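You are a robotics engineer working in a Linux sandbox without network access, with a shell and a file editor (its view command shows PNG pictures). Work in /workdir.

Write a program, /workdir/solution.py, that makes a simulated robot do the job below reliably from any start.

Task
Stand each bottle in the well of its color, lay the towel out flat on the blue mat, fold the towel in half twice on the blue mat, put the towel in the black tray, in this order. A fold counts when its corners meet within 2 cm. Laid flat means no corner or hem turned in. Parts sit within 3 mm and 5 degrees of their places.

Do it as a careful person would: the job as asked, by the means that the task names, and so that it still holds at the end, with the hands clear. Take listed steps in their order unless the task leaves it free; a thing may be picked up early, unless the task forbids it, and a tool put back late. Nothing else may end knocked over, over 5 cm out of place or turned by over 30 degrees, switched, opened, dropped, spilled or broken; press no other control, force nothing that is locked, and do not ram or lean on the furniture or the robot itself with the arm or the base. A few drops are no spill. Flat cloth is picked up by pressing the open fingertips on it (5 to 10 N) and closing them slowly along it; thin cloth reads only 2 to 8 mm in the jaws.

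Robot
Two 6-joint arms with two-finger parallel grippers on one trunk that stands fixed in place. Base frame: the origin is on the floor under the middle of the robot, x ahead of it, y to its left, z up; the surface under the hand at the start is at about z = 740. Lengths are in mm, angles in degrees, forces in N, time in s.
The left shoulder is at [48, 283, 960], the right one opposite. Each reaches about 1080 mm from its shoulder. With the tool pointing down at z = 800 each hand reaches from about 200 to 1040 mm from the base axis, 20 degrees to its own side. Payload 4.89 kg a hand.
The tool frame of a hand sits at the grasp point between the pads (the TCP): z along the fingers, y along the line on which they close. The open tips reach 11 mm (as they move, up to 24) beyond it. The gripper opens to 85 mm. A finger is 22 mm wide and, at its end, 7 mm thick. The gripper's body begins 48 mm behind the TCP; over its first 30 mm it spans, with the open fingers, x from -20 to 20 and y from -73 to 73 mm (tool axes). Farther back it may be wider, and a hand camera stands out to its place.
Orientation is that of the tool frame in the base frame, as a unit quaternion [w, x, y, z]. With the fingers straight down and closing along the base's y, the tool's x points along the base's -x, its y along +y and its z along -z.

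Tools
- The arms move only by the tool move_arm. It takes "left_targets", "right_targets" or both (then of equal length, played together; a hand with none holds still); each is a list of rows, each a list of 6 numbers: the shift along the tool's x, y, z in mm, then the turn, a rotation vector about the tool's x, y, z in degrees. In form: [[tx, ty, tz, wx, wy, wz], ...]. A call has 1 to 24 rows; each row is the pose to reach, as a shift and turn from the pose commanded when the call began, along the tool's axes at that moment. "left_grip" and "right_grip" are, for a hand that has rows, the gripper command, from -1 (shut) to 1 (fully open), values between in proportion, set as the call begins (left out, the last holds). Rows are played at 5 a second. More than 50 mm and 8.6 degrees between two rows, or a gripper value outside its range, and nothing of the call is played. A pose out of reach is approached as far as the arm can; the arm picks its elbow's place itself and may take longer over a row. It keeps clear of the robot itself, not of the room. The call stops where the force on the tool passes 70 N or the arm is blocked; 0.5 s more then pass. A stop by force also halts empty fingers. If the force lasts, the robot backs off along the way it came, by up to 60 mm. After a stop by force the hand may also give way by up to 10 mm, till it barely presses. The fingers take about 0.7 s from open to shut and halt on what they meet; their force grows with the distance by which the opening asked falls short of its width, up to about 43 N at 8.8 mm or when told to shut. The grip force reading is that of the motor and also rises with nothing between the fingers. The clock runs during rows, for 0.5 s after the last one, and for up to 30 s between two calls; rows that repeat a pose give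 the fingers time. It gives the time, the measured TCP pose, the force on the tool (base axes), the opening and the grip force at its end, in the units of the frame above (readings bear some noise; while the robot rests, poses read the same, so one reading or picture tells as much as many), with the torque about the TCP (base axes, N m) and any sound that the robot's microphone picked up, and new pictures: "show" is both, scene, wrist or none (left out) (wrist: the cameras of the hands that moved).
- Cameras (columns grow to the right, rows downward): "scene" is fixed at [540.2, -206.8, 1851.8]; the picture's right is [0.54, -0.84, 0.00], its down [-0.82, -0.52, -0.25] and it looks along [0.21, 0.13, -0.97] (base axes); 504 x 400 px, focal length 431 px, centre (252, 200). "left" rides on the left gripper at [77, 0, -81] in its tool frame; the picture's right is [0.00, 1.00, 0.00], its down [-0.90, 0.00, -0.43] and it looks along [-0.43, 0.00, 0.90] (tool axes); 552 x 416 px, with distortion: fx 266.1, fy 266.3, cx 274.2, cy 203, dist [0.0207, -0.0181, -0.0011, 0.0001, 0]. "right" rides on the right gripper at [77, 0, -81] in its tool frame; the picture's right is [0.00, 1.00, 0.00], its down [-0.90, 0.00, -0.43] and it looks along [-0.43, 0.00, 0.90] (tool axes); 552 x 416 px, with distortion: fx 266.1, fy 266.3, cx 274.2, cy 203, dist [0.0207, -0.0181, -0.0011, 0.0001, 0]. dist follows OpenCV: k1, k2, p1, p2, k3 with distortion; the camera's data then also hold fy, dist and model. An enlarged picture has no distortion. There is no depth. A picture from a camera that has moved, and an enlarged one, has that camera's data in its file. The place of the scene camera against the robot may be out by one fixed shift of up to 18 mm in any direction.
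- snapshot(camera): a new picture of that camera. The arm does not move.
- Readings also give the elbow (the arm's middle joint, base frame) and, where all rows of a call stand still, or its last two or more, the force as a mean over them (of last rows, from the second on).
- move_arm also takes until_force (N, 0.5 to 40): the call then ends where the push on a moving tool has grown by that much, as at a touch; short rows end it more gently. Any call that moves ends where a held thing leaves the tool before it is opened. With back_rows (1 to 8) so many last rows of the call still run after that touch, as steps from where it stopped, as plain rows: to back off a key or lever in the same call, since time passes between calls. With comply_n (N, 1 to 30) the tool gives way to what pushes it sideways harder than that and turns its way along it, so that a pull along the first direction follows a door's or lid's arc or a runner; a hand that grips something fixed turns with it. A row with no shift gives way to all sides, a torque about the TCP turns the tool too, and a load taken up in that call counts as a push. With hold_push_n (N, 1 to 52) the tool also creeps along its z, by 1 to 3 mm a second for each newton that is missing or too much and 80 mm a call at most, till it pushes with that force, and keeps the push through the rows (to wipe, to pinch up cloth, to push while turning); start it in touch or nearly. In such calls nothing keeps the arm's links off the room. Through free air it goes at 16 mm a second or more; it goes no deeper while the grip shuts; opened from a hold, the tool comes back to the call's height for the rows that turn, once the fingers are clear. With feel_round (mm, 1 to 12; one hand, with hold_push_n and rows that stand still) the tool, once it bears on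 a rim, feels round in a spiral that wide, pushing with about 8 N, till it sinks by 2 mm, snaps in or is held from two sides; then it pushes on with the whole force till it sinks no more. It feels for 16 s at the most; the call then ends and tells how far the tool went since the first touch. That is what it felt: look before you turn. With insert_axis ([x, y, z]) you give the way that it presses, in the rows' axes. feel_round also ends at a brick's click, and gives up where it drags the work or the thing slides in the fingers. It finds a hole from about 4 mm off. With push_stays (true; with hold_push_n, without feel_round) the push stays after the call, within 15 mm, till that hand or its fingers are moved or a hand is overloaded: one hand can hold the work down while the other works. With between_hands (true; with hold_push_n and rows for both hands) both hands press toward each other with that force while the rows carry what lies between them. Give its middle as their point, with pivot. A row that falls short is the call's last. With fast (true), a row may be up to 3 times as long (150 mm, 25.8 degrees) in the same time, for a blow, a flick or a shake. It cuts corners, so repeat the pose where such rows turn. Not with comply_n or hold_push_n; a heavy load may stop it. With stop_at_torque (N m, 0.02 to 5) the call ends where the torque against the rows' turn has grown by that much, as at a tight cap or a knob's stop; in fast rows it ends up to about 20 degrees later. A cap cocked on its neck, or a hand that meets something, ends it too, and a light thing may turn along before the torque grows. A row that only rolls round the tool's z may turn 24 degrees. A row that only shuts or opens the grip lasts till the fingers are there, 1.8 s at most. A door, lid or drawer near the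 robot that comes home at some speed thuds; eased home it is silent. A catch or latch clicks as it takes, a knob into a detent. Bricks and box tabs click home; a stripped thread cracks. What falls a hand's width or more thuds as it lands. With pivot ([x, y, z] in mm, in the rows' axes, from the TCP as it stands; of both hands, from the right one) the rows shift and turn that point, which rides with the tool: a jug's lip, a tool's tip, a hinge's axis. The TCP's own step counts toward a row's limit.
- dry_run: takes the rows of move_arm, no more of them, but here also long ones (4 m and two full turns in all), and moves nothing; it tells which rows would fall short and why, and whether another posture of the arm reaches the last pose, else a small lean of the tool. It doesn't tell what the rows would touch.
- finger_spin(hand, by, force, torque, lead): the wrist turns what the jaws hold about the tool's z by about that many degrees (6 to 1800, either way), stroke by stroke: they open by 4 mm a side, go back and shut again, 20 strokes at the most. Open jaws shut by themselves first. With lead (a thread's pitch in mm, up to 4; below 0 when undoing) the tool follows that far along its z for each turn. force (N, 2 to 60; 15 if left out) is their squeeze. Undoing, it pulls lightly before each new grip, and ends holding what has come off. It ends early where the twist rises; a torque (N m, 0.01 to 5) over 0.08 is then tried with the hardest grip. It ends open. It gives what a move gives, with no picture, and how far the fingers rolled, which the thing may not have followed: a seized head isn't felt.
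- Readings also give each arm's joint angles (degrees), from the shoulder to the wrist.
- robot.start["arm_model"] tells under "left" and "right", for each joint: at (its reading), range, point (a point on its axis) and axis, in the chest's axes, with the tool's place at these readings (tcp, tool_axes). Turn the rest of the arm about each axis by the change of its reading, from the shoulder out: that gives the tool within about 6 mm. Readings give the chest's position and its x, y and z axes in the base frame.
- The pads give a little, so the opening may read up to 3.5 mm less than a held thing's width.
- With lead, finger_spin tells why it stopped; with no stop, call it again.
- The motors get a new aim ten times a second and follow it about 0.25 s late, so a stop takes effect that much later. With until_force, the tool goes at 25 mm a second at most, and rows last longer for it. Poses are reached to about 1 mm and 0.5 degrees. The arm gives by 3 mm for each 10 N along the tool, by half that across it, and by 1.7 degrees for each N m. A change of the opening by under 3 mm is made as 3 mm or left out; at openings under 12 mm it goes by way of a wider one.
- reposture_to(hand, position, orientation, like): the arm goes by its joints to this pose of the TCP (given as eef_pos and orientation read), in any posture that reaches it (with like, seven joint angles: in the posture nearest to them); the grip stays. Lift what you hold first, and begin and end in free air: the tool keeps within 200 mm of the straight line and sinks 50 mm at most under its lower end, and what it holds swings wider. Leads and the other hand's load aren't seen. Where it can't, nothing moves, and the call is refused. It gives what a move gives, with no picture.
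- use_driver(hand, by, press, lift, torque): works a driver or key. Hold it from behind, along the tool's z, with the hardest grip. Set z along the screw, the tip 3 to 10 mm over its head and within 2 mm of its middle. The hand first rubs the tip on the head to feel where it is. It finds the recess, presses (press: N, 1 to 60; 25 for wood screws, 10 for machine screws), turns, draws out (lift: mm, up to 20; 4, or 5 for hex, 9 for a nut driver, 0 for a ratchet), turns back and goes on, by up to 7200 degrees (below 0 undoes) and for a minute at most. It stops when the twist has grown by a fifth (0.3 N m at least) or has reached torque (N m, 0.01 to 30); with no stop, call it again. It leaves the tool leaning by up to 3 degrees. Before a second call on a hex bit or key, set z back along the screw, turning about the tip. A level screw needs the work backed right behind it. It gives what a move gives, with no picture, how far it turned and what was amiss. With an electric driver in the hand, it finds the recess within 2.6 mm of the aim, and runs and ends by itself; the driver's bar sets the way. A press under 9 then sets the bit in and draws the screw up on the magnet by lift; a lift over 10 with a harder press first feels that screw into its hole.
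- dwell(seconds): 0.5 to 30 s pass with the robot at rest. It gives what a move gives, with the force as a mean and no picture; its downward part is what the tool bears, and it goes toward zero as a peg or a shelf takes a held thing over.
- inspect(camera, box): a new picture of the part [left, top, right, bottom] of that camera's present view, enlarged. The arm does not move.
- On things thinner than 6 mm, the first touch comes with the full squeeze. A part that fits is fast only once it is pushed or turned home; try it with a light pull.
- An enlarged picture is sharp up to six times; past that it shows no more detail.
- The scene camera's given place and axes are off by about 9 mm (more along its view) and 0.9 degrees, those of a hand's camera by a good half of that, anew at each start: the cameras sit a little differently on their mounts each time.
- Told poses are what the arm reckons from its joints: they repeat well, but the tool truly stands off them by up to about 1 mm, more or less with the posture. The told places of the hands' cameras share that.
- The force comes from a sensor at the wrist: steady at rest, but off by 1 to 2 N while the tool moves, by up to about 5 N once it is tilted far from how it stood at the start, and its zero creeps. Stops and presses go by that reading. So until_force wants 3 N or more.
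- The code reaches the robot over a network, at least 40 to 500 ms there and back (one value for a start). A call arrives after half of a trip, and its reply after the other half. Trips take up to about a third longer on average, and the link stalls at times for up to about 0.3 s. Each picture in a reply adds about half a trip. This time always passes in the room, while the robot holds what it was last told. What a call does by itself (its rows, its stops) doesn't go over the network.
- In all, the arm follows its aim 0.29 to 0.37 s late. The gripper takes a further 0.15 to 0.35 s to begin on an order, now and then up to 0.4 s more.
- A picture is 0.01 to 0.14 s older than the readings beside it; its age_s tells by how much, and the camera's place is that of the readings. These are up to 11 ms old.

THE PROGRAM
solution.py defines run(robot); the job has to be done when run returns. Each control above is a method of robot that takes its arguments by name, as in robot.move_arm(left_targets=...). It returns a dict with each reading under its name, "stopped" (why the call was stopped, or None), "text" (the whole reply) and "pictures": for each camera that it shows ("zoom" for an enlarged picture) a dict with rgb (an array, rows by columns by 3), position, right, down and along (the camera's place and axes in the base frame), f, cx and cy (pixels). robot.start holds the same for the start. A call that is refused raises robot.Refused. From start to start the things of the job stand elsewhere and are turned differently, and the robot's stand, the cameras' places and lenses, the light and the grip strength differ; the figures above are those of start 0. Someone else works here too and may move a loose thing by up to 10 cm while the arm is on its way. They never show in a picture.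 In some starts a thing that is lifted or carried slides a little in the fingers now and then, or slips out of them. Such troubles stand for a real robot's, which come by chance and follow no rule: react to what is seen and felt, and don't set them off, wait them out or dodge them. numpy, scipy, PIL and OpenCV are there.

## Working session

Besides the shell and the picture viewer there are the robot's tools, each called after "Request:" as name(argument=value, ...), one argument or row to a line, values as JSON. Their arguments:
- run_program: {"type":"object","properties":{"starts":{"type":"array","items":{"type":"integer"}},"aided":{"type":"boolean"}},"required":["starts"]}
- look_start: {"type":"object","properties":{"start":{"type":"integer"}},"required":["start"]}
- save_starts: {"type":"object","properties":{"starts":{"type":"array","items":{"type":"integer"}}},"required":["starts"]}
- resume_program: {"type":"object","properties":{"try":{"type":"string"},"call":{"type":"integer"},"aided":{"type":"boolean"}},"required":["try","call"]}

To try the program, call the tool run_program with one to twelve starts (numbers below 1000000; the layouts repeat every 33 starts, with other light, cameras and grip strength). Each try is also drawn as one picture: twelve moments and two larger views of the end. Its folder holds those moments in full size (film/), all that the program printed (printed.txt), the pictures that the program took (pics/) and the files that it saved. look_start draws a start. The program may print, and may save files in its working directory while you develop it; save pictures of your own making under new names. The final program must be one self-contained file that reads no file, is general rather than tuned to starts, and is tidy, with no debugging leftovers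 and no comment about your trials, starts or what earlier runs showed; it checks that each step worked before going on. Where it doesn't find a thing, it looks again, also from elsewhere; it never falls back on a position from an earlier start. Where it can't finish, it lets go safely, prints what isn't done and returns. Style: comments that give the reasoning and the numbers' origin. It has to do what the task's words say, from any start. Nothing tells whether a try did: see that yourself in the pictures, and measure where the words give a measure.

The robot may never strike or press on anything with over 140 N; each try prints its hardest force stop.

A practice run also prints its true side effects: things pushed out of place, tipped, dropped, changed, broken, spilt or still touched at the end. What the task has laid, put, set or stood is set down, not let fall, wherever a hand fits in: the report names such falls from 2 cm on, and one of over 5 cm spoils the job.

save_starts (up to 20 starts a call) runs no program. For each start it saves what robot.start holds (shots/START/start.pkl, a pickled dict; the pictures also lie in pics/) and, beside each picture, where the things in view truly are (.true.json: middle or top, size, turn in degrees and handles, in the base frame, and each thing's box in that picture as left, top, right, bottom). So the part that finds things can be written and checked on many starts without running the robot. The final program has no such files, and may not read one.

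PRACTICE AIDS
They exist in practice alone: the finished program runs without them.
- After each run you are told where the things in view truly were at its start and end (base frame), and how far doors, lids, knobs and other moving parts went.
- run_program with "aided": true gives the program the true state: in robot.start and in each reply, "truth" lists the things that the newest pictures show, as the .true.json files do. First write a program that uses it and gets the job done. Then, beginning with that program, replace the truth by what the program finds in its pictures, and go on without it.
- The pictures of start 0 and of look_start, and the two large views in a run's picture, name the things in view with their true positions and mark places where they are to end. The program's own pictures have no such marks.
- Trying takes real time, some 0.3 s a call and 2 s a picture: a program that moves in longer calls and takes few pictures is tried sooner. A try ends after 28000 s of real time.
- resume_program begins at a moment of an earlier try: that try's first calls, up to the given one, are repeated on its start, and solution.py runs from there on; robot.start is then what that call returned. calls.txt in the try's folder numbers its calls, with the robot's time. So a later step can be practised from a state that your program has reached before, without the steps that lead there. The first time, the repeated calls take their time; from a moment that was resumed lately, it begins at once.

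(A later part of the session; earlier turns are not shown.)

View /workdir/pics/m.png

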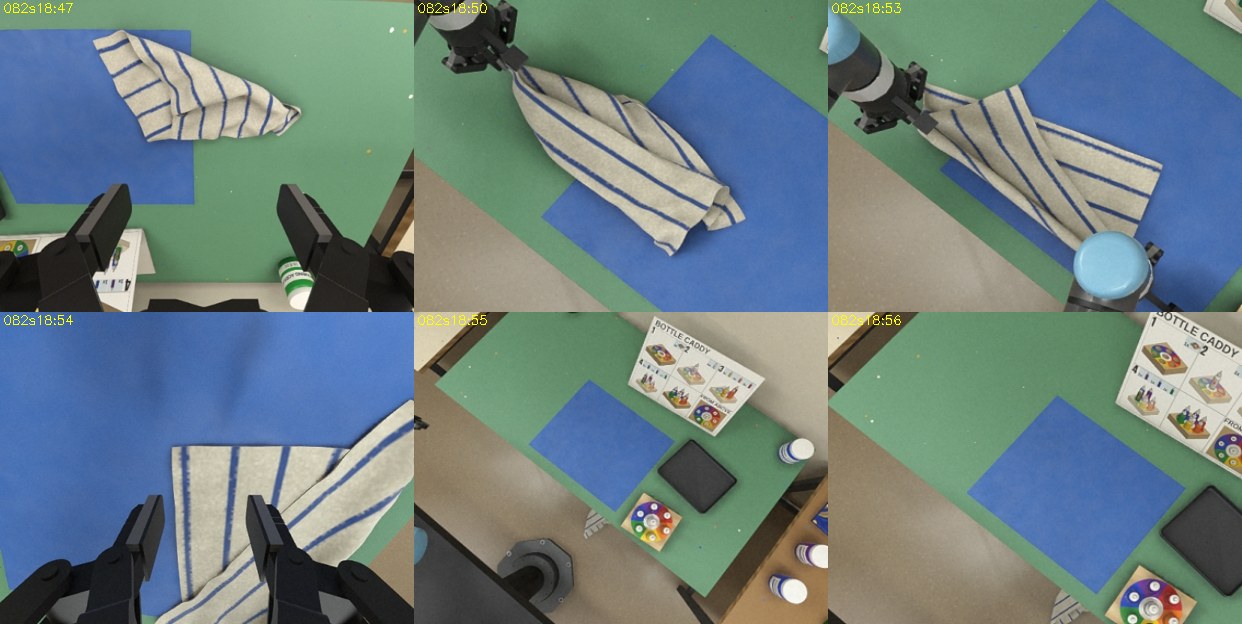

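```bash
cd /workdir/dev; wc -l parts/*.py; cat parts/00_head.py parts/05_dev.py parts/10_vision.py
```

```text
     7 parts/00_head.py
   111 parts/05_dev.py
   327 parts/10_vision.py
   214 parts/20_motion.py
   119 parts/30_bottle_vision.py
   154 parts/35_cloth_vision.py
   239 parts/40_bench.py
   265 parts/50_bottles.py
   236 parts/60_cloth.py
   166 parts/70_spread.py
    53 parts/75_hem.py
   163 parts/80_fold.py
   106 parts/85_tray.py
    89 parts/90_run.py
  2249 total
import itertools
from typing import NamedTuple

import cv2
import numpy as np
from scipy.optimize import least_squares
from scipy.spatial.transform import Rotation
import time as _time, pickle as _pickle
_T0 = _time.time()
_NV = [0]
LOGFILE = "log.txt"
np.set_printoptions(precision=1, suppress=True, linewidth=220)


def log(*a):
    if LOGFILE is None:
        print(*a)
        return
    with open(LOGFILE, "a") as f:
        print(*a, file=f)


_CALLS = [0]


def log_state(b, aims, options):
    r = b.state
    extra = [l for l in r["text"].split("\n") if not l.startswith(("clock", "left", "right", "chest"))]
    log(f"  [#{_CALLS[0]} {r['clock']:.1f}s/{_time.time() - _T0:.0f}]",
        *[f"{h[0].upper()}{np.array(r[h + '_eef_pos'])} e{np.array(r[h + '_eef_pos']) - aims[h]} F{np.array(r[h + '_force'])} w{r[h + '_width']}"
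          + (f" T{100 * np.array(r[h + '_ft_torque']) @ b.pose(h).axes} lev{np.degrees(b.pose(h).axes[2, 1]):.2f}" if "hold_push_n" in options else "") for h in aims],
        {k: (round(v, 2) if isinstance(v, float) else v) for k, v in options.items()} or "", extra or "")


class DevStop(BaseException):
    pass


LIMIT = [1e9]


def keep_view(view, picture, b):
    _NV[0] += 1
    view.number = _NV[0]
    if _time.time() - _T0 > LIMIT[0]:
        raise DevStop()
    log(f"  view {_NV[0]} {view.camera}")
    with open(f"v{_NV[0]:03d}.pkl", "wb") as f:
        _pickle.dump(dict(camera=view.camera, picture=picture, fix=b.fixes[view.camera], gain=view.gain,
                          state={**{k: v for k, v in b.state.items() if k != "pictures"}, "truth": _TRUTH[0]}), f)


def truth(b, name):
    for t in _TRUTH[0] or []:
        if name in t["name"]:
            return t.get("own_corners") or (t.get("centre") or t.get("top"), t.get("yaw"), t.get("tilt"))
    return ''


_TRUTH = [None]


class Spy:
    def __init__(self, robot):
        self._r, self.start, self.Refused = robot, robot.start, robot.Refused

    def __getattr__(self, name):
        def call(**k):
            _CALLS[0] += 1
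            r = getattr(self._r, name)(**k)
            if r.get("truth"):
                _TRUTH[0] = r["truth"]
            return r
        return call


def tlog(note, *more):
    for t in _TRUTH[0] or []:
        if t["name"] == "towel":
            c = np.array(t["own_corners"])
            d = np.linalg.norm(c[:, None] - c[None], axis=2)
            return log(f"T #{_CALLS[0]} {note}", c.astype(int).tolist(), t["lies_open"], t["top_z"], "d01 %.0f d23 %.0f d03 %.0f d12 %.0f max %.0f" % (d[0, 1], d[2, 3], d[0, 3], d[1, 2], d.max()), *more)
    log(f"T #{_CALLS[0]} {note} no truth", *more)


def peek(body, note):
    if _TRUTH[0] is not None:
        body.robot.snapshot(camera="scene")
        tlog(note)


def dump_bench(bench):
    _pickle.dump(dict(fixes=bench.body.fixes, poses=bench.poses, near_edge=bench.near_edge, bottles={c: tuple(b) for c, b in bench.bottles.items()},
                      arm_model=bench.body.robot.start["arm_model"]), open("bench.pkl", "wb"))


MAX_STEPS = [14]


def STEP_HOOK(job):
    MAX_STEPS[0] -= 1
    if MAX_STEPS[0] < 0:
        raise DevStop()


def noted(outline):
    if outline:
        tlog("look", f"v{outline.view.number} area {outline.area / TOWEL_SIZE.prod():.3f} open {outline.open_share():.2f}", *outline.box(), outline.extents().min(0), outline.extents().max(0), [(*c.point.round().astype(int).tolist(), round(c.score, 1)) for c in outline.corners])


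SHOTS = [False]


def shot(body, note):
    if SHOTS[0]:
        for hand in SHOTS[0]:
            body._view(hand, body.robot.snapshot(camera=hand)["pictures"][hand])
        tlog(note)
# ---------------------------------------------------------------- geometry

UP = np.array([0.0, 0.0, 1.0])
TABLE_Z = 740.0     # given with the task; every contact is still made by feel
MAT_Z = 742.0       # the mat is 2 mm thick
CADDY_Z = 776.0     # the caddy is a block 36 mm high


def unit(v):
    v = np.asarray(v, float)
    return v / np.maximum(np.linalg.norm(v, axis=-1, keepdims=True), 1e-9)


def dist(a, b):
    return float(np.linalg.norm(np.subtract(a, b)))


def polar(degrees):
    a = np.radians(degrees)
    return np.stack([np.cos(a), np.sin(a)], -1)


def heading(v):
    return float(np.degrees(np.arctan2(v[1], v[0])))


def wrap(degrees, period=360.0):
    return (degrees + period / 2) % period - period / 2


def left_of(v):
    v = np.asarray(v, float)
    return np.stack([-v[..., 1], v[..., 0]], -1)


def cross(a, b):
    return (left_of(a) * b).sum(-1)


def at_height(xy, z):
    xy = np.asarray(xy, float)[..., :2]
    return np.concatenate([xy, np.broadcast_to(z, xy.shape[:-1])[..., None]], -1)


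def turned(xy, degrees):
    """Points of the plane turned about the origin (both arguments broadcast)."""
    d = polar(degrees)
    xy = np.asarray(xy, float)
    return xy[..., :1] * d + xy[..., 1:2] * left_of(d)


def placed(xy, pose):
    """Points given in the frame of a thing that lies at pose (x, y, turn)."""
    return np.asarray(pose[:2]) + turned(xy, pose[2])


def local(xy, pose):
    return turned(np.asarray(xy, float)[..., :2] - np.asarray(pose[:2]), -pose[2])


def rotation(rotvec_degrees):
    return Rotation.from_rotvec(rotvec_degrees, degrees=True).as_matrix()


def rotvec(matrix):
    return Rotation.from_matrix(matrix).as_rotvec(degrees=True)


def grid(*axes):
    """All combinations of the given values, one to a row."""
    return np.stack(np.meshgrid(*axes, indexing="ij"), -1).reshape(-1, len(axes))


def around(reach, step):
    n = int(round(reach / step))
    return np.arange(-n, n + 1) * float(step)


# ---------------------------------------------------------------- pictures

UNSEEN, OTHER, TABLE, MAT, DARK, WHITE, RED, ORANGE, YELLOW, GREEN, BLUE, PURPLE = range(12)
COLOR_NAMES = {WHITE: "white", YELLOW: "yellow", ORANGE: "orange", RED: "red",
               PURPLE: "purple", BLUE: "blue", GREEN: "green"}

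# Hue (degrees), saturation and value of each class, measured in pictures that were
# balanced so that the green table reads TABLE_RGB. Later rows overrule earlier ones.
TABLE_RGB = np.array([96.0, 132.0, 96.0])
COLOR_RANGES = [
    (WHITE, (0, 360), (0.00, 0.24), (0.38, 9)),
    (TABLE, (88, 165), (0.17, 0.47), (0.20, 9)),
    (MAT, (195, 240), (0.32, 0.66), (0.20, 9)),
    (RED, (340, 360), (0.52, 1), (0.22, 9)),
    (RED, (0, 11), (0.52, 1), (0.22, 9)),
    (ORANGE, (11, 37), (0.62, 1), (0.38, 9)),
    (YELLOW, (39, 78), (0.55, 1), (0.33, 9)),
    (ORANGE, (11, 42), (0.50, 1), (0.66, 9)),     # overexposed
    (YELLOW, (48, 85), (0.44, 1), (0.66, 9)),     # overexposed
    (GREEN, (95, 165), (0.47, 1), (0.18, 9)),
    (BLUE, (212, 248), (0.66, 1), (0.20, 9)),
    (PURPLE, (252, 305), (0.40, 1), (0.18, 9)),
    (DARK, (0, 360), (0.00, 0.40), (0.00, 0.30)),
    (DARK, (0, 360), (0.00, 1), (0.00, 0.16)),
]


def disc(diameter):
    n = 2 * int(diameter / 2) + 1
    return cv2.getStructuringElement(cv2.MORPH_ELLIPSE, (n, n))


class View:
    """A picture and its camera. `fix` is the measured error of the camera's mount: a shift
    (mm) and a turn (degrees) in the camera's own axes."""

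    def __init__(self, camera, picture, fix, last_gain=None):
        self.camera = camera
        self.told_position = np.array(picture["position"], float)
        told = np.array([picture["right"], picture["down"], picture["along"]], float).T
        self.told_axes = Rotation.from_matrix(told).as_matrix()
        self.focal = np.array([picture["f"], picture.get("fy", picture["f"])], float)
        self.centre = np.array([picture["cx"], picture["cy"]], float) - 0.5
        self.lens = np.array(picture.get("dist", np.zeros(5)), float)
        self.set_fix(fix)
        rgb = np.ascontiguousarray(picture["rgb"][..., :3], np.uint8)
        self.gain = self._balance(rgb, last_gain)
        self.rgb = (rgb * self.gain).astype(np.float32)
        self.hsv = cv2.cvtColor(cv2.GaussianBlur(self.rgb, (0, 0), 0.8) / 255, cv2.COLOR_RGB2HSV)
        self.labels = np.full(rgb.shape[:2], OTHER, np.uint8)
        for label, *ranges in COLOR_RANGES:
            low, high = np.array(ranges, float).T
            self.labels[cv2.inRange(self.hsv, low, high) > 0] = label
        # The gloss along the blue bottle's back has the color of the mat.
        between = cv2.morphologyEx((self.labels == BLUE).astype(np.uint8), cv2.MORPH_CLOSE, disc(19))
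        self.labels[(between > 0) & (self.labels == MAT)] = BLUE

    @staticmethod
    def _balance(rgb, last_gain):
        """Gains that undo the light and the camera's cast; the last ones if too little table shows."""
        green = cv2.inRange(cv2.cvtColor(rgb, cv2.COLOR_RGB2HSV), (38, 40, 40), (88, 120, 255)) > 0
        if green.mean() > 0.1:
            return TABLE_RGB / np.median(rgb[green], 0)
        return np.ones(3) if last_gain is None else last_gain

    def set_fix(self, fix):
        self.position = self.told_position + self.told_axes @ fix[:3]
        self.axes = self.told_axes @ rotation(fix[3:])

    def project(self, points):
        d = (np.asarray(points, float) - self.position) @ self.axes
        n = np.clip(d[..., :2] / np.maximum(d[..., 2:], 1e-3), -1.8, 1.8)
        if self.lens.any():
            k1, k2, p1, p2, k3 = self.lens
            x, y = n[..., 0], n[..., 1]
            r2 = np.minimum(x * x + y * y, 2.2)     # the polynomial only holds within the picture
            radial = 1 + r2 * (k1 + r2 * (k2 + r2 * k3))
            n = np.stack([x * radial + 2 * p1 * x * y + p2 * (r2 + 2 * x * x),
                          y * radial + p1 * (r2 + 2 * y * y) + 2 * p2 * x * y], -1)
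        return n * self.focal + self.centre

    def own_rays(self, points):
        """Directions to the points in the camera's axes: what the pixels say, whatever the fix."""
        return (np.asarray(points, float) - self.position) @ self.axes

    def on_plane(self, own_rays, z):
        rays = own_rays @ self.axes.T
        return self.position + rays * ((z - self.position[2]) / rays[..., 2])[..., None]

    def label_at(self, points):
        u, v = np.moveaxis(np.rint(self.project(points)).astype(int), -1, 0)
        rows, columns = self.labels.shape
        inside = (u >= 0) & (u < columns) & (v >= 0) & (v < rows)
        return np.where(inside, self.labels[v.clip(0, rows - 1), u.clip(0, columns - 1)], UNSEEN)

    def color_at(self, points):
        """Colors at a two-dimensional array of points."""
        pixels = self.project(points).astype(np.float32)
        return cv2.remap(self.rgb, pixels[..., 0], pixels[..., 1], cv2.INTER_LINEAR,
                         borderMode=cv2.BORDER_REPLICATE)

    def pixel_size(self, point):
        return dist(point, self.position) / self.focal[0]

    def find_edges(self, points, normals, inner, reach):
        """Looks along each normal, `reach` mm to both sides, for the step from the class `inner`
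        to something else. Returns the steps' offsets (mm) and which of them are clear."""
        steps = np.linspace(-reach, reach, 41)
        line = points[:, None] + normals[:, None] * steps[:, None]
        colors = self.color_at(line)
        start, change = colors[:, :4].mean(1), colors[:, -4:].mean(1) - colors[:, :4].mean(1)
        contrast = np.linalg.norm(change, axis=1)
        share = np.einsum("nkc,nc->nk", colors - start[:, None], change) / np.maximum(contrast, 1)[:, None] ** 2
        # The area under a sharpened step gives its place to a fraction of a pixel.
        offsets = reach * (1 - 2 * np.clip(2.5 * share - 0.75, 0, 1).mean(1))
        first, last = self.label_at(line[:, 2]), self.label_at(line[:, -3])
        clear = (first == inner) & (last != UNSEEN) & (last != inner) & (contrast > 15)
        return offsets, clear & (np.abs(offsets) < 0.75 * reach), last


# ---------------------------------------------------------------- flat things: mat, caddy, tray

class Pattern:
    """A flat thing as seen from above: spots of known color to search by, and edges (point,
    outward normal, class inside, class outside or UNSEEN for any) to measure by."""

    def __init__(self, z, period, spots, edges):
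        self.z, self.period = z, period
        self.spots, self.spot_labels = (np.array(column) for column in zip(*spots))
        self.edges, self.normals, self.inner, self.outer = (np.array(column) for column in zip(*edges))

    def scores(self, view, poses):
        points = poses[:, None, :2] + turned(self.spots, poses[:, 2:3])
        return (view.label_at(at_height(points, self.z)) == self.spot_labels).mean(1)

    def search(self, view, centres, turns):
        """The best pose, coarse to fine, and the share of the spots that agree with it."""
        poses = np.array([[*c, t] for c in centres for t in turns])
        scores = np.concatenate([self.scores(view, part) for part in np.array_split(poses, len(poses) // 4000 + 1)])
        found = []
        for pose in poses[np.argsort(-scores)[:10]]:
            for reach in (12.0, 4.0):
                near = pose + grid(*[around(reach, reach / 3)] * 3)
                scores = self.scores(view, near)
                pose = near[scores >= scores.max() - 1e-9].mean(0)
            found.append((pose, scores.max()))
        return max(found, key=lambda f: f[1])

    def misfit(self, view, pose, sighting):
        """Distances (mm) of the edge points in a sighting from the edges at this pose."""
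        index, rays = sighting
        seen = local(view.on_plane(rays, self.z), pose)
        return ((seen - self.edges[index]) * self.normals[index]).sum(1)

    def measure(self, view, pose):
        """Refines a pose by the edges. Returns it with the sighting of the edge points."""
        size = view.pixel_size(at_height(pose, self.z))
        for reach in (max(8.0, 5 * size), max(4.0, 4 * size), max(3.0, 3.5 * size)):
            points = at_height(placed(self.edges, pose), self.z)
            normals = at_height(turned(self.normals, pose[2]), 0.0)
            offsets, clear, beyond = view.find_edges(points, normals, self.inner, reach)
            index = np.flatnonzero(clear & ((self.outer == UNSEEN) | (beyond == self.outer)))
            sighting = index, view.own_rays((points + normals * offsets[:, None])[index])
            if len(index) < 12:
                break
            start = pose    # a slight pull to the start keeps a thing put where few edges show
            pose = least_squares(lambda p: np.r_[self.misfit(view, p, sighting), 0.02 * (p - start)],
                                 start, loss="soft_l1", f_scale=size / 2).x
        return pose, sighting


def rectangle_pattern(z, size, label, corner):
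    """A plain rectangle on the table whose corners are rounded over `corner` mm."""
    half = np.array(size) / 2
    spots = [(p, label) for p in grid(*[np.linspace(-0.6, 0.6, 3)] * 2) * half]
    edges = []
    for normal in polar([0, 90, 180, 270]):
        out, length = abs(normal @ half), abs(left_of(normal) @ half) - corner
        for s in np.linspace(-length, length, 6):
            point = normal * out + left_of(normal) * s
            spots += [(point - normal * 11, label), (point + normal * 11, TABLE)]
        for s in np.linspace(-length, length, 30):
            edges.append((normal * out + left_of(normal) * s, normal, label, TABLE))
    return Pattern(z, 180, spots, edges)


# The color wheel, measured in pictures: six sectors in this order anticlockwise, out to a
# radius of 77 mm, round a white disc of 30 mm; the wells are 35 mm wide.
SECTORS = (ORANGE, RED, PURPLE, BLUE, GREEN, YELLOW)
WHEEL_RADIUS, DISC_RADIUS, RING_RADIUS = 77.0, 30.0, 55.0
CADDY_SIZE = np.array([170.0, 156.0])
WELL_FLOOR_Z = 748.0    # by feel: the wells are 28 mm deep
WELLS = {WHITE: np.zeros(2), **{color: RING_RADIUS * polar(60 * k) for k, color in enumerate(SECTORS)}}


def wheel_pattern():
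    spots, edges = [], []
    for k, color in enumerate(SECTORS):
        for side in (-1, 1):
            spots.append((24 * polar(60 * k + 15 * side), WHITE))
            spots += [(r * polar(60 * k + a * side), color) for r, a in ((38, 21), (52, 24), (68, 24), (71, 16))]
        for a in 60 * k + np.arange(-25, 26, 5):
            edges.append((DISC_RADIUS * polar(a), polar(a), WHITE, color))
            if abs(a - 60 * k) > 5:     # in the middle of a sector the well comes too near the rim
                edges.append((WHEEL_RADIUS * polar(a), polar(a), color, UNSEEN))
        for r in np.arange(36, 73, 3):
            edges.append((r * polar(60 * k + 30), polar(60 * k + 120), color, SECTORS[(k + 1) % 6]))
    return Pattern(CADDY_Z, 360, spots, edges)


MAT_SIZE, TRAY_SIZE = (380.0, 450.0), (194.0, 244.0)    # measured, mm
TRAY_FLOOR_Z, TRAY_RIM_Z = 744.0, 764.0
PATTERNS = {"mat": rectangle_pattern(MAT_Z, MAT_SIZE, MAT, 15),
            # A slanted view shows the tray's near wall too: its outline fits best at half height.
            "tray": rectangle_pattern((TABLE_Z + TRAY_RIM_Z) / 2, np.add(TRAY_SIZE, 7), DARK, 30),
            "caddy": wheel_pattern()}

# How far a camera's mount may be off, from the robot's data sheet (mm and degrees per axis).
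MOUNT_ERROR = {"left": np.repeat([4.0, 0.5], 3), "right": np.repeat([4.0, 0.5], 3),
               "scene": np.repeat([15.0, 1.0], 3)}


def fit_cameras(sightings, poses):
    """Finds the cameras' fixes and the things' poses that make all sightings (view, name of
    the thing, edge points) agree. Returns both, and each sighting's median misfit in pixels."""
    cameras, names = list(MOUNT_ERROR), list(poses)
    spread = np.concatenate([MOUNT_ERROR[camera] for camera in cameras])

    def split(x):
        return (dict(zip(cameras, x[:len(spread)].reshape(-1, 6))),
                dict(zip(names, x[len(spread):].reshape(-1, 3))))

    def misfits(x):
        fixes, where = split(x)
        parts = []
        for view, name, sighting in sightings:
            view.set_fix(fixes[view.camera])
            pattern = PATTERNS[name]
            size = view.pixel_size(at_height(where[name], pattern.z))
            parts.append(pattern.misfit(view, where[name], sighting) / size)
        return parts

    def residuals(x):
        return np.concatenate(misfits(x) + [x[:len(spread)] / spread])

    x = np.concatenate([np.zeros(len(spread))] + [poses[name] for name in names])
    x = least_squares(residuals, x).x
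    x = least_squares(residuals, x, loss="soft_l1", f_scale=0.5).x
    return (*split(x), [np.median(np.abs(part)) if len(part) else 0.0 for part in misfits(x)])
```

```bash
cd /workdir/dev; cat parts/20_motion.py parts/35_cloth_vision.py
```

```text
# ---------------------------------------------------------------- arms

HANDS = ("left", "right")
SIDE = {"left": 1.0, "right": -1.0}
FINGERS_DOWN = np.diag([-1.0, 1.0, -1.0])
CAMERA_IN_TOOL = np.array([77.0, 0.0, -81.0])
OPEN = 85.0
FINGER_HALF = 11.0


class Pose(NamedTuple):
    point: np.ndarray
    axes: np.ndarray

    def shifted(self, by):
        return Pose(self.point + by, self.axes)

    def raised_to(self, z):
        return Pose(at_height(self.point, z), self.axes)

    def backed(self, by):
        return self.shifted(-by * self.axes[:, 2])

    @property
    def tip(self):
        """Where the fingers end when they are shut."""
        return self.point + tip_reach(0) * self.axes[:, 2]

    @staticmethod
    def with_tip(tip, axes):
        return Pose(tip, axes).backed(tip_reach(0))


def tip_reach(width):
    """How far the fingers end beyond the TCP at this opening, found by touching the mat."""
    return float(np.interp(width, [0, 30, 45, 60, OPEN], [25, 24, 22.5, 19.4, 11]))


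def tool_axes(yaw, tilt=0.0, toward=None):
    """Fingers down with the camera on the side opposite to the heading `yaw`, then leaned so
    that the tips point `tilt` degrees toward the heading `toward` (by default `yaw`)."""
    axis = at_height(-left_of(polar(yaw if toward is None else toward)), 0.0)
    return rotation(axis * tilt) @ rotation(UP * yaw) @ FINGERS_DOWN


def turn_between(a, b):
    """Rotation vector (degrees) of the shortest turn from direction a to direction b."""
    axis = np.cross(a, b)
    return unit(axis) * np.degrees(np.arctan2(np.linalg.norm(axis), np.dot(a, b)))


class Arm:
    """Reach of one arm in its working posture (elbow up), from the robot's own arm model."""

    def __init__(self, hand, start):
        model = start["arm_model"][hand]
        joints, axes = np.array(model["point"], float), np.array(model["axis"], float)
        self.base = np.array(start["chest position"], float) + joints[0]
        self.sideways = (joints[5] - joints[0]) @ axes[1]       # of the wrist from the arm's plane
        self.stretch = sum(np.linalg.norm(np.cross(joints[b] - joints[a], axes[1])) for a, b in ((1, 3), (3, 4)))
        self.wrist = abs((joints[6] - joints[5]) @ axes[5])
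        self.hand = abs((model["tcp"] - joints[5]) @ axes[6])

    def posture(self, pose):
        """Heading of the arm's plane, length of the stretched part, and the last two joints."""
        z = pose.axes[:, 2]
        centre = pose.point - self.hand * z - self.base
        radius = max(np.hypot(*centre[:2]), abs(self.sideways) + 1)
        plane = heading(centre) - np.degrees(np.arcsin(self.sideways / radius))
        across = at_height(left_of(polar(plane)), 0.0)
        link = unit(np.cross(z, across))
        length = np.linalg.norm(centre - across * self.sideways - link * self.wrist)
        roll = np.degrees(np.arctan2(pose.axes[:, 1] @ link, -pose.axes[:, 0] @ link))
        return plane, length, np.degrees(np.arccos(z @ across)), roll

    def reaches(self, pose, spare=12.0):
        """With `spare` mm left in the elbow, clear of the wrist's dead points and the roll's stops."""
        _, length, bend, roll = self.posture(pose)
        return 260 < length < self.stretch - spare and 22 < bend < 158 and abs(roll) < 165

    def nearest(self, pose):
        """The pose, drawn in toward the shoulder as far as it takes to reach it."""
        inward = at_height(unit((self.base - pose.point)[:2]), 0.0)
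        return pose.shifted(inward * max(0.0, 1.1 * (self.posture(pose)[1] - self.stretch + 25)))

    def leaning(self, tip, yaw, toward=None):
        """The pose with the shut fingers' tips at this point, leaned away from the shoulder (or
        `toward` a heading) as little as it takes to reach it: 45 degrees add 140 mm at the table
        and 220 mm high above it."""
        for tilt in range(0, 65, 5):
            pose = Pose.with_tip(tip, tool_axes(yaw, tilt, heading(tip - self.base) if toward is None else toward))
            if self.posture(pose)[1] < self.stretch - 25:
                break
        return self.nearest(pose)

    def coordinates(self, pose):
        """Point, lean and yaw. The yaw is counted so that a straight blend of two such
        vectors never takes the roll joint across its stop."""
        lean = turn_between(-UP, pose.axes[:, 2])
        yaw = heading(-(rotation(-lean) @ pose.axes)[:, 0])
        plane, _, _, roll = self.posture(pose)
        near = plane - roll
        return np.r_[pose.point, lean, near + wrap(yaw - near)]

    @staticmethod
    def pose(coordinates):
        return Pose(coordinates[:3], rotation(coordinates[3:6]) @ tool_axes(coordinates[6]))


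class Body:
    """The robot: moves in the base frame, and pictures with the cameras' measured fixes."""

    def __init__(self, robot):
        self.robot = robot
        self.state = robot.start
        self.arms = {hand: Arm(hand, robot.start) for hand in HANDS}
        self.fixes = {camera: np.zeros(6) for camera in MOUNT_ERROR}
        self.gains = {}

    def pose(self, hand):
        w, x, y, z = self.state[hand + "_orientation"]
        return Pose(np.array(self.state[hand + "_eef_pos"], float), Rotation.from_quat([x, y, z, w]).as_matrix())

    def width(self, hand):
        return self.state[hand + "_width"]

    def force(self, hand):
        return np.array(self.state[hand + "_force"], float)

    def _rows(self, paths, step, turn):
        """Cuts the paths (lists of poses, equally long) into rows of at most `step` mm and `turn` degrees."""
        knots = {hand: np.array([self.arms[hand].coordinates(p) for p in [self.pose(hand), *path]])
                 for hand, path in paths.items()}
        counts = 1
        for k in knots.values():
            change = np.diff(k, axis=0)
            angle = np.linalg.norm(change[:, 3:6], axis=1) + np.abs(change[:, 6])
            need = np.maximum(np.linalg.norm(change[:, :3], axis=1) / step, angle / turn)
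            counts = np.maximum(counts, np.ceil(need - 1e-6).astype(int))
        times = np.concatenate([i + np.arange(1, n + 1) / n for i, n in enumerate(counts)])
        if len(times) > 2:      # ease into the end, so that the arm does not swing past it
            times = np.r_[times[:-1], times[-1] - 0.3 * (times[-1] - times[-2]), times[-1]]
        return {hand: [Arm.pose(np.array([np.interp(t, np.arange(len(k)), c) for c in k.T])) for t in times]
                for hand, k in knots.items()}

    def move(self, paths, step=45.0, turn=8.0, rest=0, widths=None, show=None, **options):
        """Moves each hand to its pose, or through its list of poses, and waits `rest` rows.
        Returns why the robot stopped early, or None."""
        paths = {hand: [path] if isinstance(path, Pose) else list(path) for hand, path in paths.items()}
        rows = {hand: r + r[-1:] * rest for hand, r in self._rows(paths, step, turn).items()}
        for hand, width in (widths or {}).items():
            options[hand + "_grip"] = float(np.clip(2 * width / OPEN - 1, -1, 1))
        origin = {hand: self.pose(hand) for hand in rows}
        total = len(next(iter(rows.values())))
        for first in range(0, total, 24):
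            call = dict(options)
            for hand, (point, axes) in origin.items():
                part = rows[hand][first:first + 24]
                call[hand + "_targets"] = [[*map(float, (p.point - point) @ axes), *map(float, rotvec(axes.T @ p.axes))]
                                           for p in part]
                origin[hand] = part[-1]
            if show and first + 24 >= total:
                call["show"] = show
            self.state = self.robot.move_arm(**call)
            log_state(self, {h: r[-1].point for h, r in rows.items()}, options)  #DEV
            if self.state["stopped"]:
                return self.state["stopped"]
            if "hold_push_n" not in options and any(dist(self.pose(h).point, origin[h].point) > 12 for h in rows):
                return "out of reach"
        return None

    def stay(self, hands, rows=1, **options):
        """Rows that stand still: to open or shut the fingers, or to press."""
        return self.move({hand: self.pose(hand) for hand in hands}, rest=rows - 1, **options)

    def settle(self, hand, pose, within=0.7):
        """Makes up for the millimetre or so by which a move falls beside its aim."""
        for _ in range(2):
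            if dist(self.pose(hand).point, pose.point) > within:
                self.move({hand: pose}, rest=1)

    def view(self, camera):
        """The picture that came with the last move, or else a new one."""
        picture = (self.state.get("pictures") or {}).get(camera)
        if picture is None:
            picture = self.robot.snapshot(camera=camera)["pictures"][camera]
        return self._view(camera, picture)

    def _view(self, camera, picture):
        view = View(camera, picture, self.fixes[camera], self.gains.get(camera))
        self.gains[camera] = view.gain
        keep_view(view, picture, self)  #DEV
        return view

    def close_up(self, whole, points):
        """An enlarged picture of the part of the view `whole` in which these points lie."""
        pixels = whole.project(points).reshape(-1, 2)
        size = np.array(whole.labels.shape[::-1], float)
        half = size / 2 * np.clip((np.ptp(pixels, axis=0) / size).max(), 1 / 6, 1)
        middle = np.clip((pixels.min(0) + pixels.max(0)) / 2, half, size - half)
        box = [int(round(c)) for c in (*(middle - half), *(middle + half))]
        return self._view(whole.camera, self.robot.inspect(camera=whole.camera, box=box)["pictures"]["zoom"])


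def hand_points(width):
    """Points on the outside of a hand (tool frame): fingers, their links, body and camera."""
    parts = [grid([-11, 0, 11], side * (width / 2 + np.array([0, thick])), [z])
             for side in (-1, 1) for z, thick in ((22, 7), (10, 9), (-2, 11), (-14, 14))]
    parts += [grid([-15, 0, 15], side * (width / 2 + np.linspace(0, thick, 4)), [z])
              for side in (-1, 1) for z, thick in ((-24, 20), (-36, 28))]
    parts.append(grid([-20, 0, 20], np.linspace(-68, 68, 12), [-48, -63, -78]))
    parts.append(grid(np.linspace(-38, 38, 7), np.linspace(-38, 38, 7), [-80, -110, -140]))
    parts.append(CAMERA_IN_TOOL + grid([-24, -12, 0, 12, 24], [-24, -12, 0, 12, 24], [-30, -10, 10]))
    return np.concatenate(parts).astype(float)
# ---------------------------------------------------------------- seeing the towel

TOWEL_SIZE = np.array([296.0, 396.0])   # measured lying flat; the stripes run the long way
LAYER = 1.2                             # thickness of the cloth, by feel
STRIPE_INSET = 15.0                     # the outer stripes run 11.5 and 18.5 mm from the long hems


def is_beige(rgb):
    """The towel's ground: its red is 1.06 of its green and 1.25 of its blue. The arms are greyer."""
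    red, green, blue = np.moveaxis(rgb, -1, 0)
    return (red > 0.96 * green) & (red < 1.2 * green) & (red > 1.13 * blue) & (red < 1.55 * blue) & (red > 70)


def is_pale(rgb):
    """The mat's and the table's red is 0.7 of their green: this limit lies half way to the
    towel's, and so marks a blurred hem in its middle."""
    return (rgb[..., 0] > 0.93 * rgb[..., 1]) & (rgb[..., 0] > 48)


class Corner(NamedTuple):
    point: np.ndarray
    inward: np.ndarray      # halves its angle
    hem: np.ndarray         # along the side that has a stripe beside it: the long hem
    angle: float
    score: float            # 1 if it looks like one of the towel's own corners, 0 if not at all

    @property
    def across(self):
        """Square to the long hem, into the cloth."""
        return left_of(self.hem) * np.sign(cross(self.hem, self.inward))

    @property
    def short_hem(self):
        return 2 * (self.inward @ self.hem) * self.inward - self.hem


class Outline:
    """The towel as one view shows it from above, on a grid of millimetres from `low` to `high`.
    `allowed` tells where it can lie: the floor, the caddy and the card are beige too."""

    def __init__(self, view, low, high, allowed, z):
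        self.view, self.low, self.z, self.allowed = view, np.floor(low), z, allowed
        xy = np.stack(np.meshgrid(*[np.arange(a, b) for a, b in zip(self.low, high)]), -1)
        colors = view.color_at(at_height(xy, z))
        usable = allowed(xy) & (view.label_at(at_height(xy, z)) != UNSEEN)
        sure = cv2.morphologyEx((is_beige(colors) & usable).astype(np.uint8), cv2.MORPH_OPEN, disc(3))
        self.beige = is_pale(colors) & usable & (cv2.dilate(sure, disc(13)) > 0)
        # The stripes are as blue as the mat and 6 mm wide: closing the gaps takes them in.
        count, parts = cv2.connectedComponents(cv2.morphologyEx(self.beige.astype(np.uint8), cv2.MORPH_CLOSE, disc(13)))
        # What else is pale on the table has no stripes.
        sizes = np.minimum(np.bincount(parts[sure > 0], minlength=count),
                           30 * np.bincount(parts[colors[..., 2] > colors[..., 0]], minlength=count))
        sizes[0] = 0
        self.points, self.corners, self.area = np.zeros((0, 2)), [], 0.0
        if sizes.max() > 1000:
            contour = max(cv2.findContours((parts == sizes.argmax()).astype(np.uint8), cv2.RETR_EXTERNAL,
                                           cv2.CHAIN_APPROX_NONE)[0], key=len)
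            self._trace(contour[:, 0].astype(float) + self.low)

    def _trace(self, points):
        """Spaces the outline's points evenly, anticlockwise, and finds its corners."""
        points = sum(np.roll(points, k, 0) for k in range(-2, 3)) / 5
        signed = cross(points, np.roll(points, -1, 0)).sum() / 2
        points = points if signed > 0 else points[::-1]
        lengths = np.r_[0, np.cumsum(np.linalg.norm(np.diff(points, axis=0), axis=1))]
        points = np.stack([np.interp(np.arange(lengths[-1]), lengths, c) for c in points.T], 1)
        self.normals = -left_of(unit(np.roll(points, -4, 0) - np.roll(points, 4, 0)))
        self.points, self.area = points + 0.5 * self.normals, abs(signed) + len(points) / 2
        self.centre = (points.min(0) + points.max(0)) / 2
        ahead, behind = unit(np.roll(points, -24, 0) - points), unit(np.roll(points, 24, 0) - points)
        angles = np.degrees(np.arctan2(cross(ahead, behind), (ahead * behind).sum(1))) % 360
        sharpest = np.min([np.roll(angles, k) for k in range(-22, 23)], 0)
        self.corners = [self._corner(i) for i in np.flatnonzero((angles == sharpest) & (angles < 140))]

    def _corner(self, index):
        tip = self.points[index]
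        sides = [self.points.take(index + way * np.arange(5, 36), 0, mode="wrap") for way in (1, -1)]
        a, b = (unit(side[-12:].mean(0) - side[:12].mean(0)) for side in sides)
        angle = np.degrees(np.arctan2(cross(a, b), a @ b)) % 360
        if not 30 < angle < 150:
            return Corner(tip, unit(sides[0][-1] + sides[1][-1] - 2 * tip), a, angle, 0.0)
        meeting = sides[0].mean(0) + a * cross(sides[1].mean(0) - sides[0].mean(0), b) / cross(a, b)
        blunt = dist(meeting, tip)
        score, hem, _ = max((self._striped(meeting, a, b), a, 0), (self._striped(meeting, b, a), b, 1), key=lambda s: s[0])
        score *= np.interp(abs(angle - 90), [15, 45], [1, 0.3]) * np.interp(blunt, [5, 14], [1, 0.3])
        return Corner(meeting if blunt < 6 else tip, unit(a + b), hem, angle, float(score))

    def _beige_share(self, points):
        u, v = np.rint(points - self.low).astype(int).T
        return self.beige[v.clip(0, len(self.beige) - 1), u.clip(0, self.beige.shape[1] - 1)].mean()

    def _striped(self, corner, hem, other):
        """How well the cloth shows a stripe at its proper distance from this side of a corner."""
        def beige(insets):
            spots = grid(np.arange(7, 42, 2), insets)
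            return self._beige_share(corner + other * (spots[:, 1:] / abs(cross(hem, other))) + hem * spots[:, :1])

        return max(beige([inset - 7]) * (1 - beige([inset])) * beige([inset + 9, inset + 18])
                   for inset in STRIPE_INSET + around(5, 1))

    def stripe_runs_on(self, corner):
        """How much of a corner's stripe still shows 110 to 190 mm on, from 0 to 1."""
        steps = np.arange(110, 190, 2.0)[:, None]
        lines = [corner.point + corner.across * (STRIPE_INSET + shift) + steps * turned(corner.hem, turn)
                 for shift, turn in grid(around(8, 2), around(10, 1))]
        return max((1 - self._beige_share(line)) * self._beige_share(line + 12 * corner.across)
                   * self._beige_share(line - 8 * corner.across) for line in lines)

    def __bool__(self):
        return bool(self.area > 2500)

    def open_share(self):
        """Share of the outline that borders on the bare table or mat, or runs along the table's edge,
        and is not cut short by something in the way."""
        beyond = [self.points + self.normals * out for out in (5, 12)]
        labels = [self.view.label_at(at_height(points, self.z)) for points in beyond]
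        return float((np.isin(labels, (TABLE, MAT)).any(0) | (~self.allowed(beyond[0]) & (self.normals[:, 0] < -0.7))).mean())

    def extreme(self, direction):
        return self.points[np.argmax(self.points @ direction)]

    def corner_near(self, point, within):
        near = [corner for corner in self.corners if dist(corner.point, point) < within]
        return min(near, key=lambda corner: dist(corner.point, point) - 15 * corner.score, default=None)

    def covers(self, point):
        return bool(self) and cv2.pointPolygonTest(self.points.astype(np.float32), tuple(map(float, point)), True) > -5

    def box(self, about=0.0):
        """The smallest rectangle round it: pose (x, y, turn within 45 degrees of `about`) and size."""
        turn = about + wrap(cv2.minAreaRect(self.points.astype(np.float32))[2] - about, 90)
        points = turned(self.points, -turn)
        return np.r_[turned((points.min(0) + points.max(0)) / 2, turn), turn], np.ptp(points, axis=0)

    def extents(self, about=0.0):
        """Its extents along the two sides of that rectangle (columns), at 13 stations (rows)."""
        pose, size = self.box(about)
        points = local(self.points, pose)
        return np.array([[np.ptp(points[np.abs(points[:, 1 - k] - share * size[1 - k]) < 4, k]) for k in (0, 1)]
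                         for share in np.linspace(-0.4, 0.4, 13)])

    def four_corners(self):
        """Near right, far right, far left, near left; those that are blunt score nothing."""
        found = []
        for outward in polar(self.box()[0][2] + np.array([-135, -45, 45, 135])):
            tip = self.extreme(outward)
            found.append(self.corner_near(tip, 12) or Corner(tip, -outward, left_of(outward), 180.0, 0.0))
        return found

    def side_at(self, point, outward, half_length=10.0):
        """Where the outline crosses the line through `point` in the direction `outward`."""
        offsets = self.points - point
        near = (np.abs(cross(outward, offsets)) < half_length) & (self.normals @ outward > 0.3)
        return point + outward * np.median(offsets[near] @ outward) if near.any() else None
```

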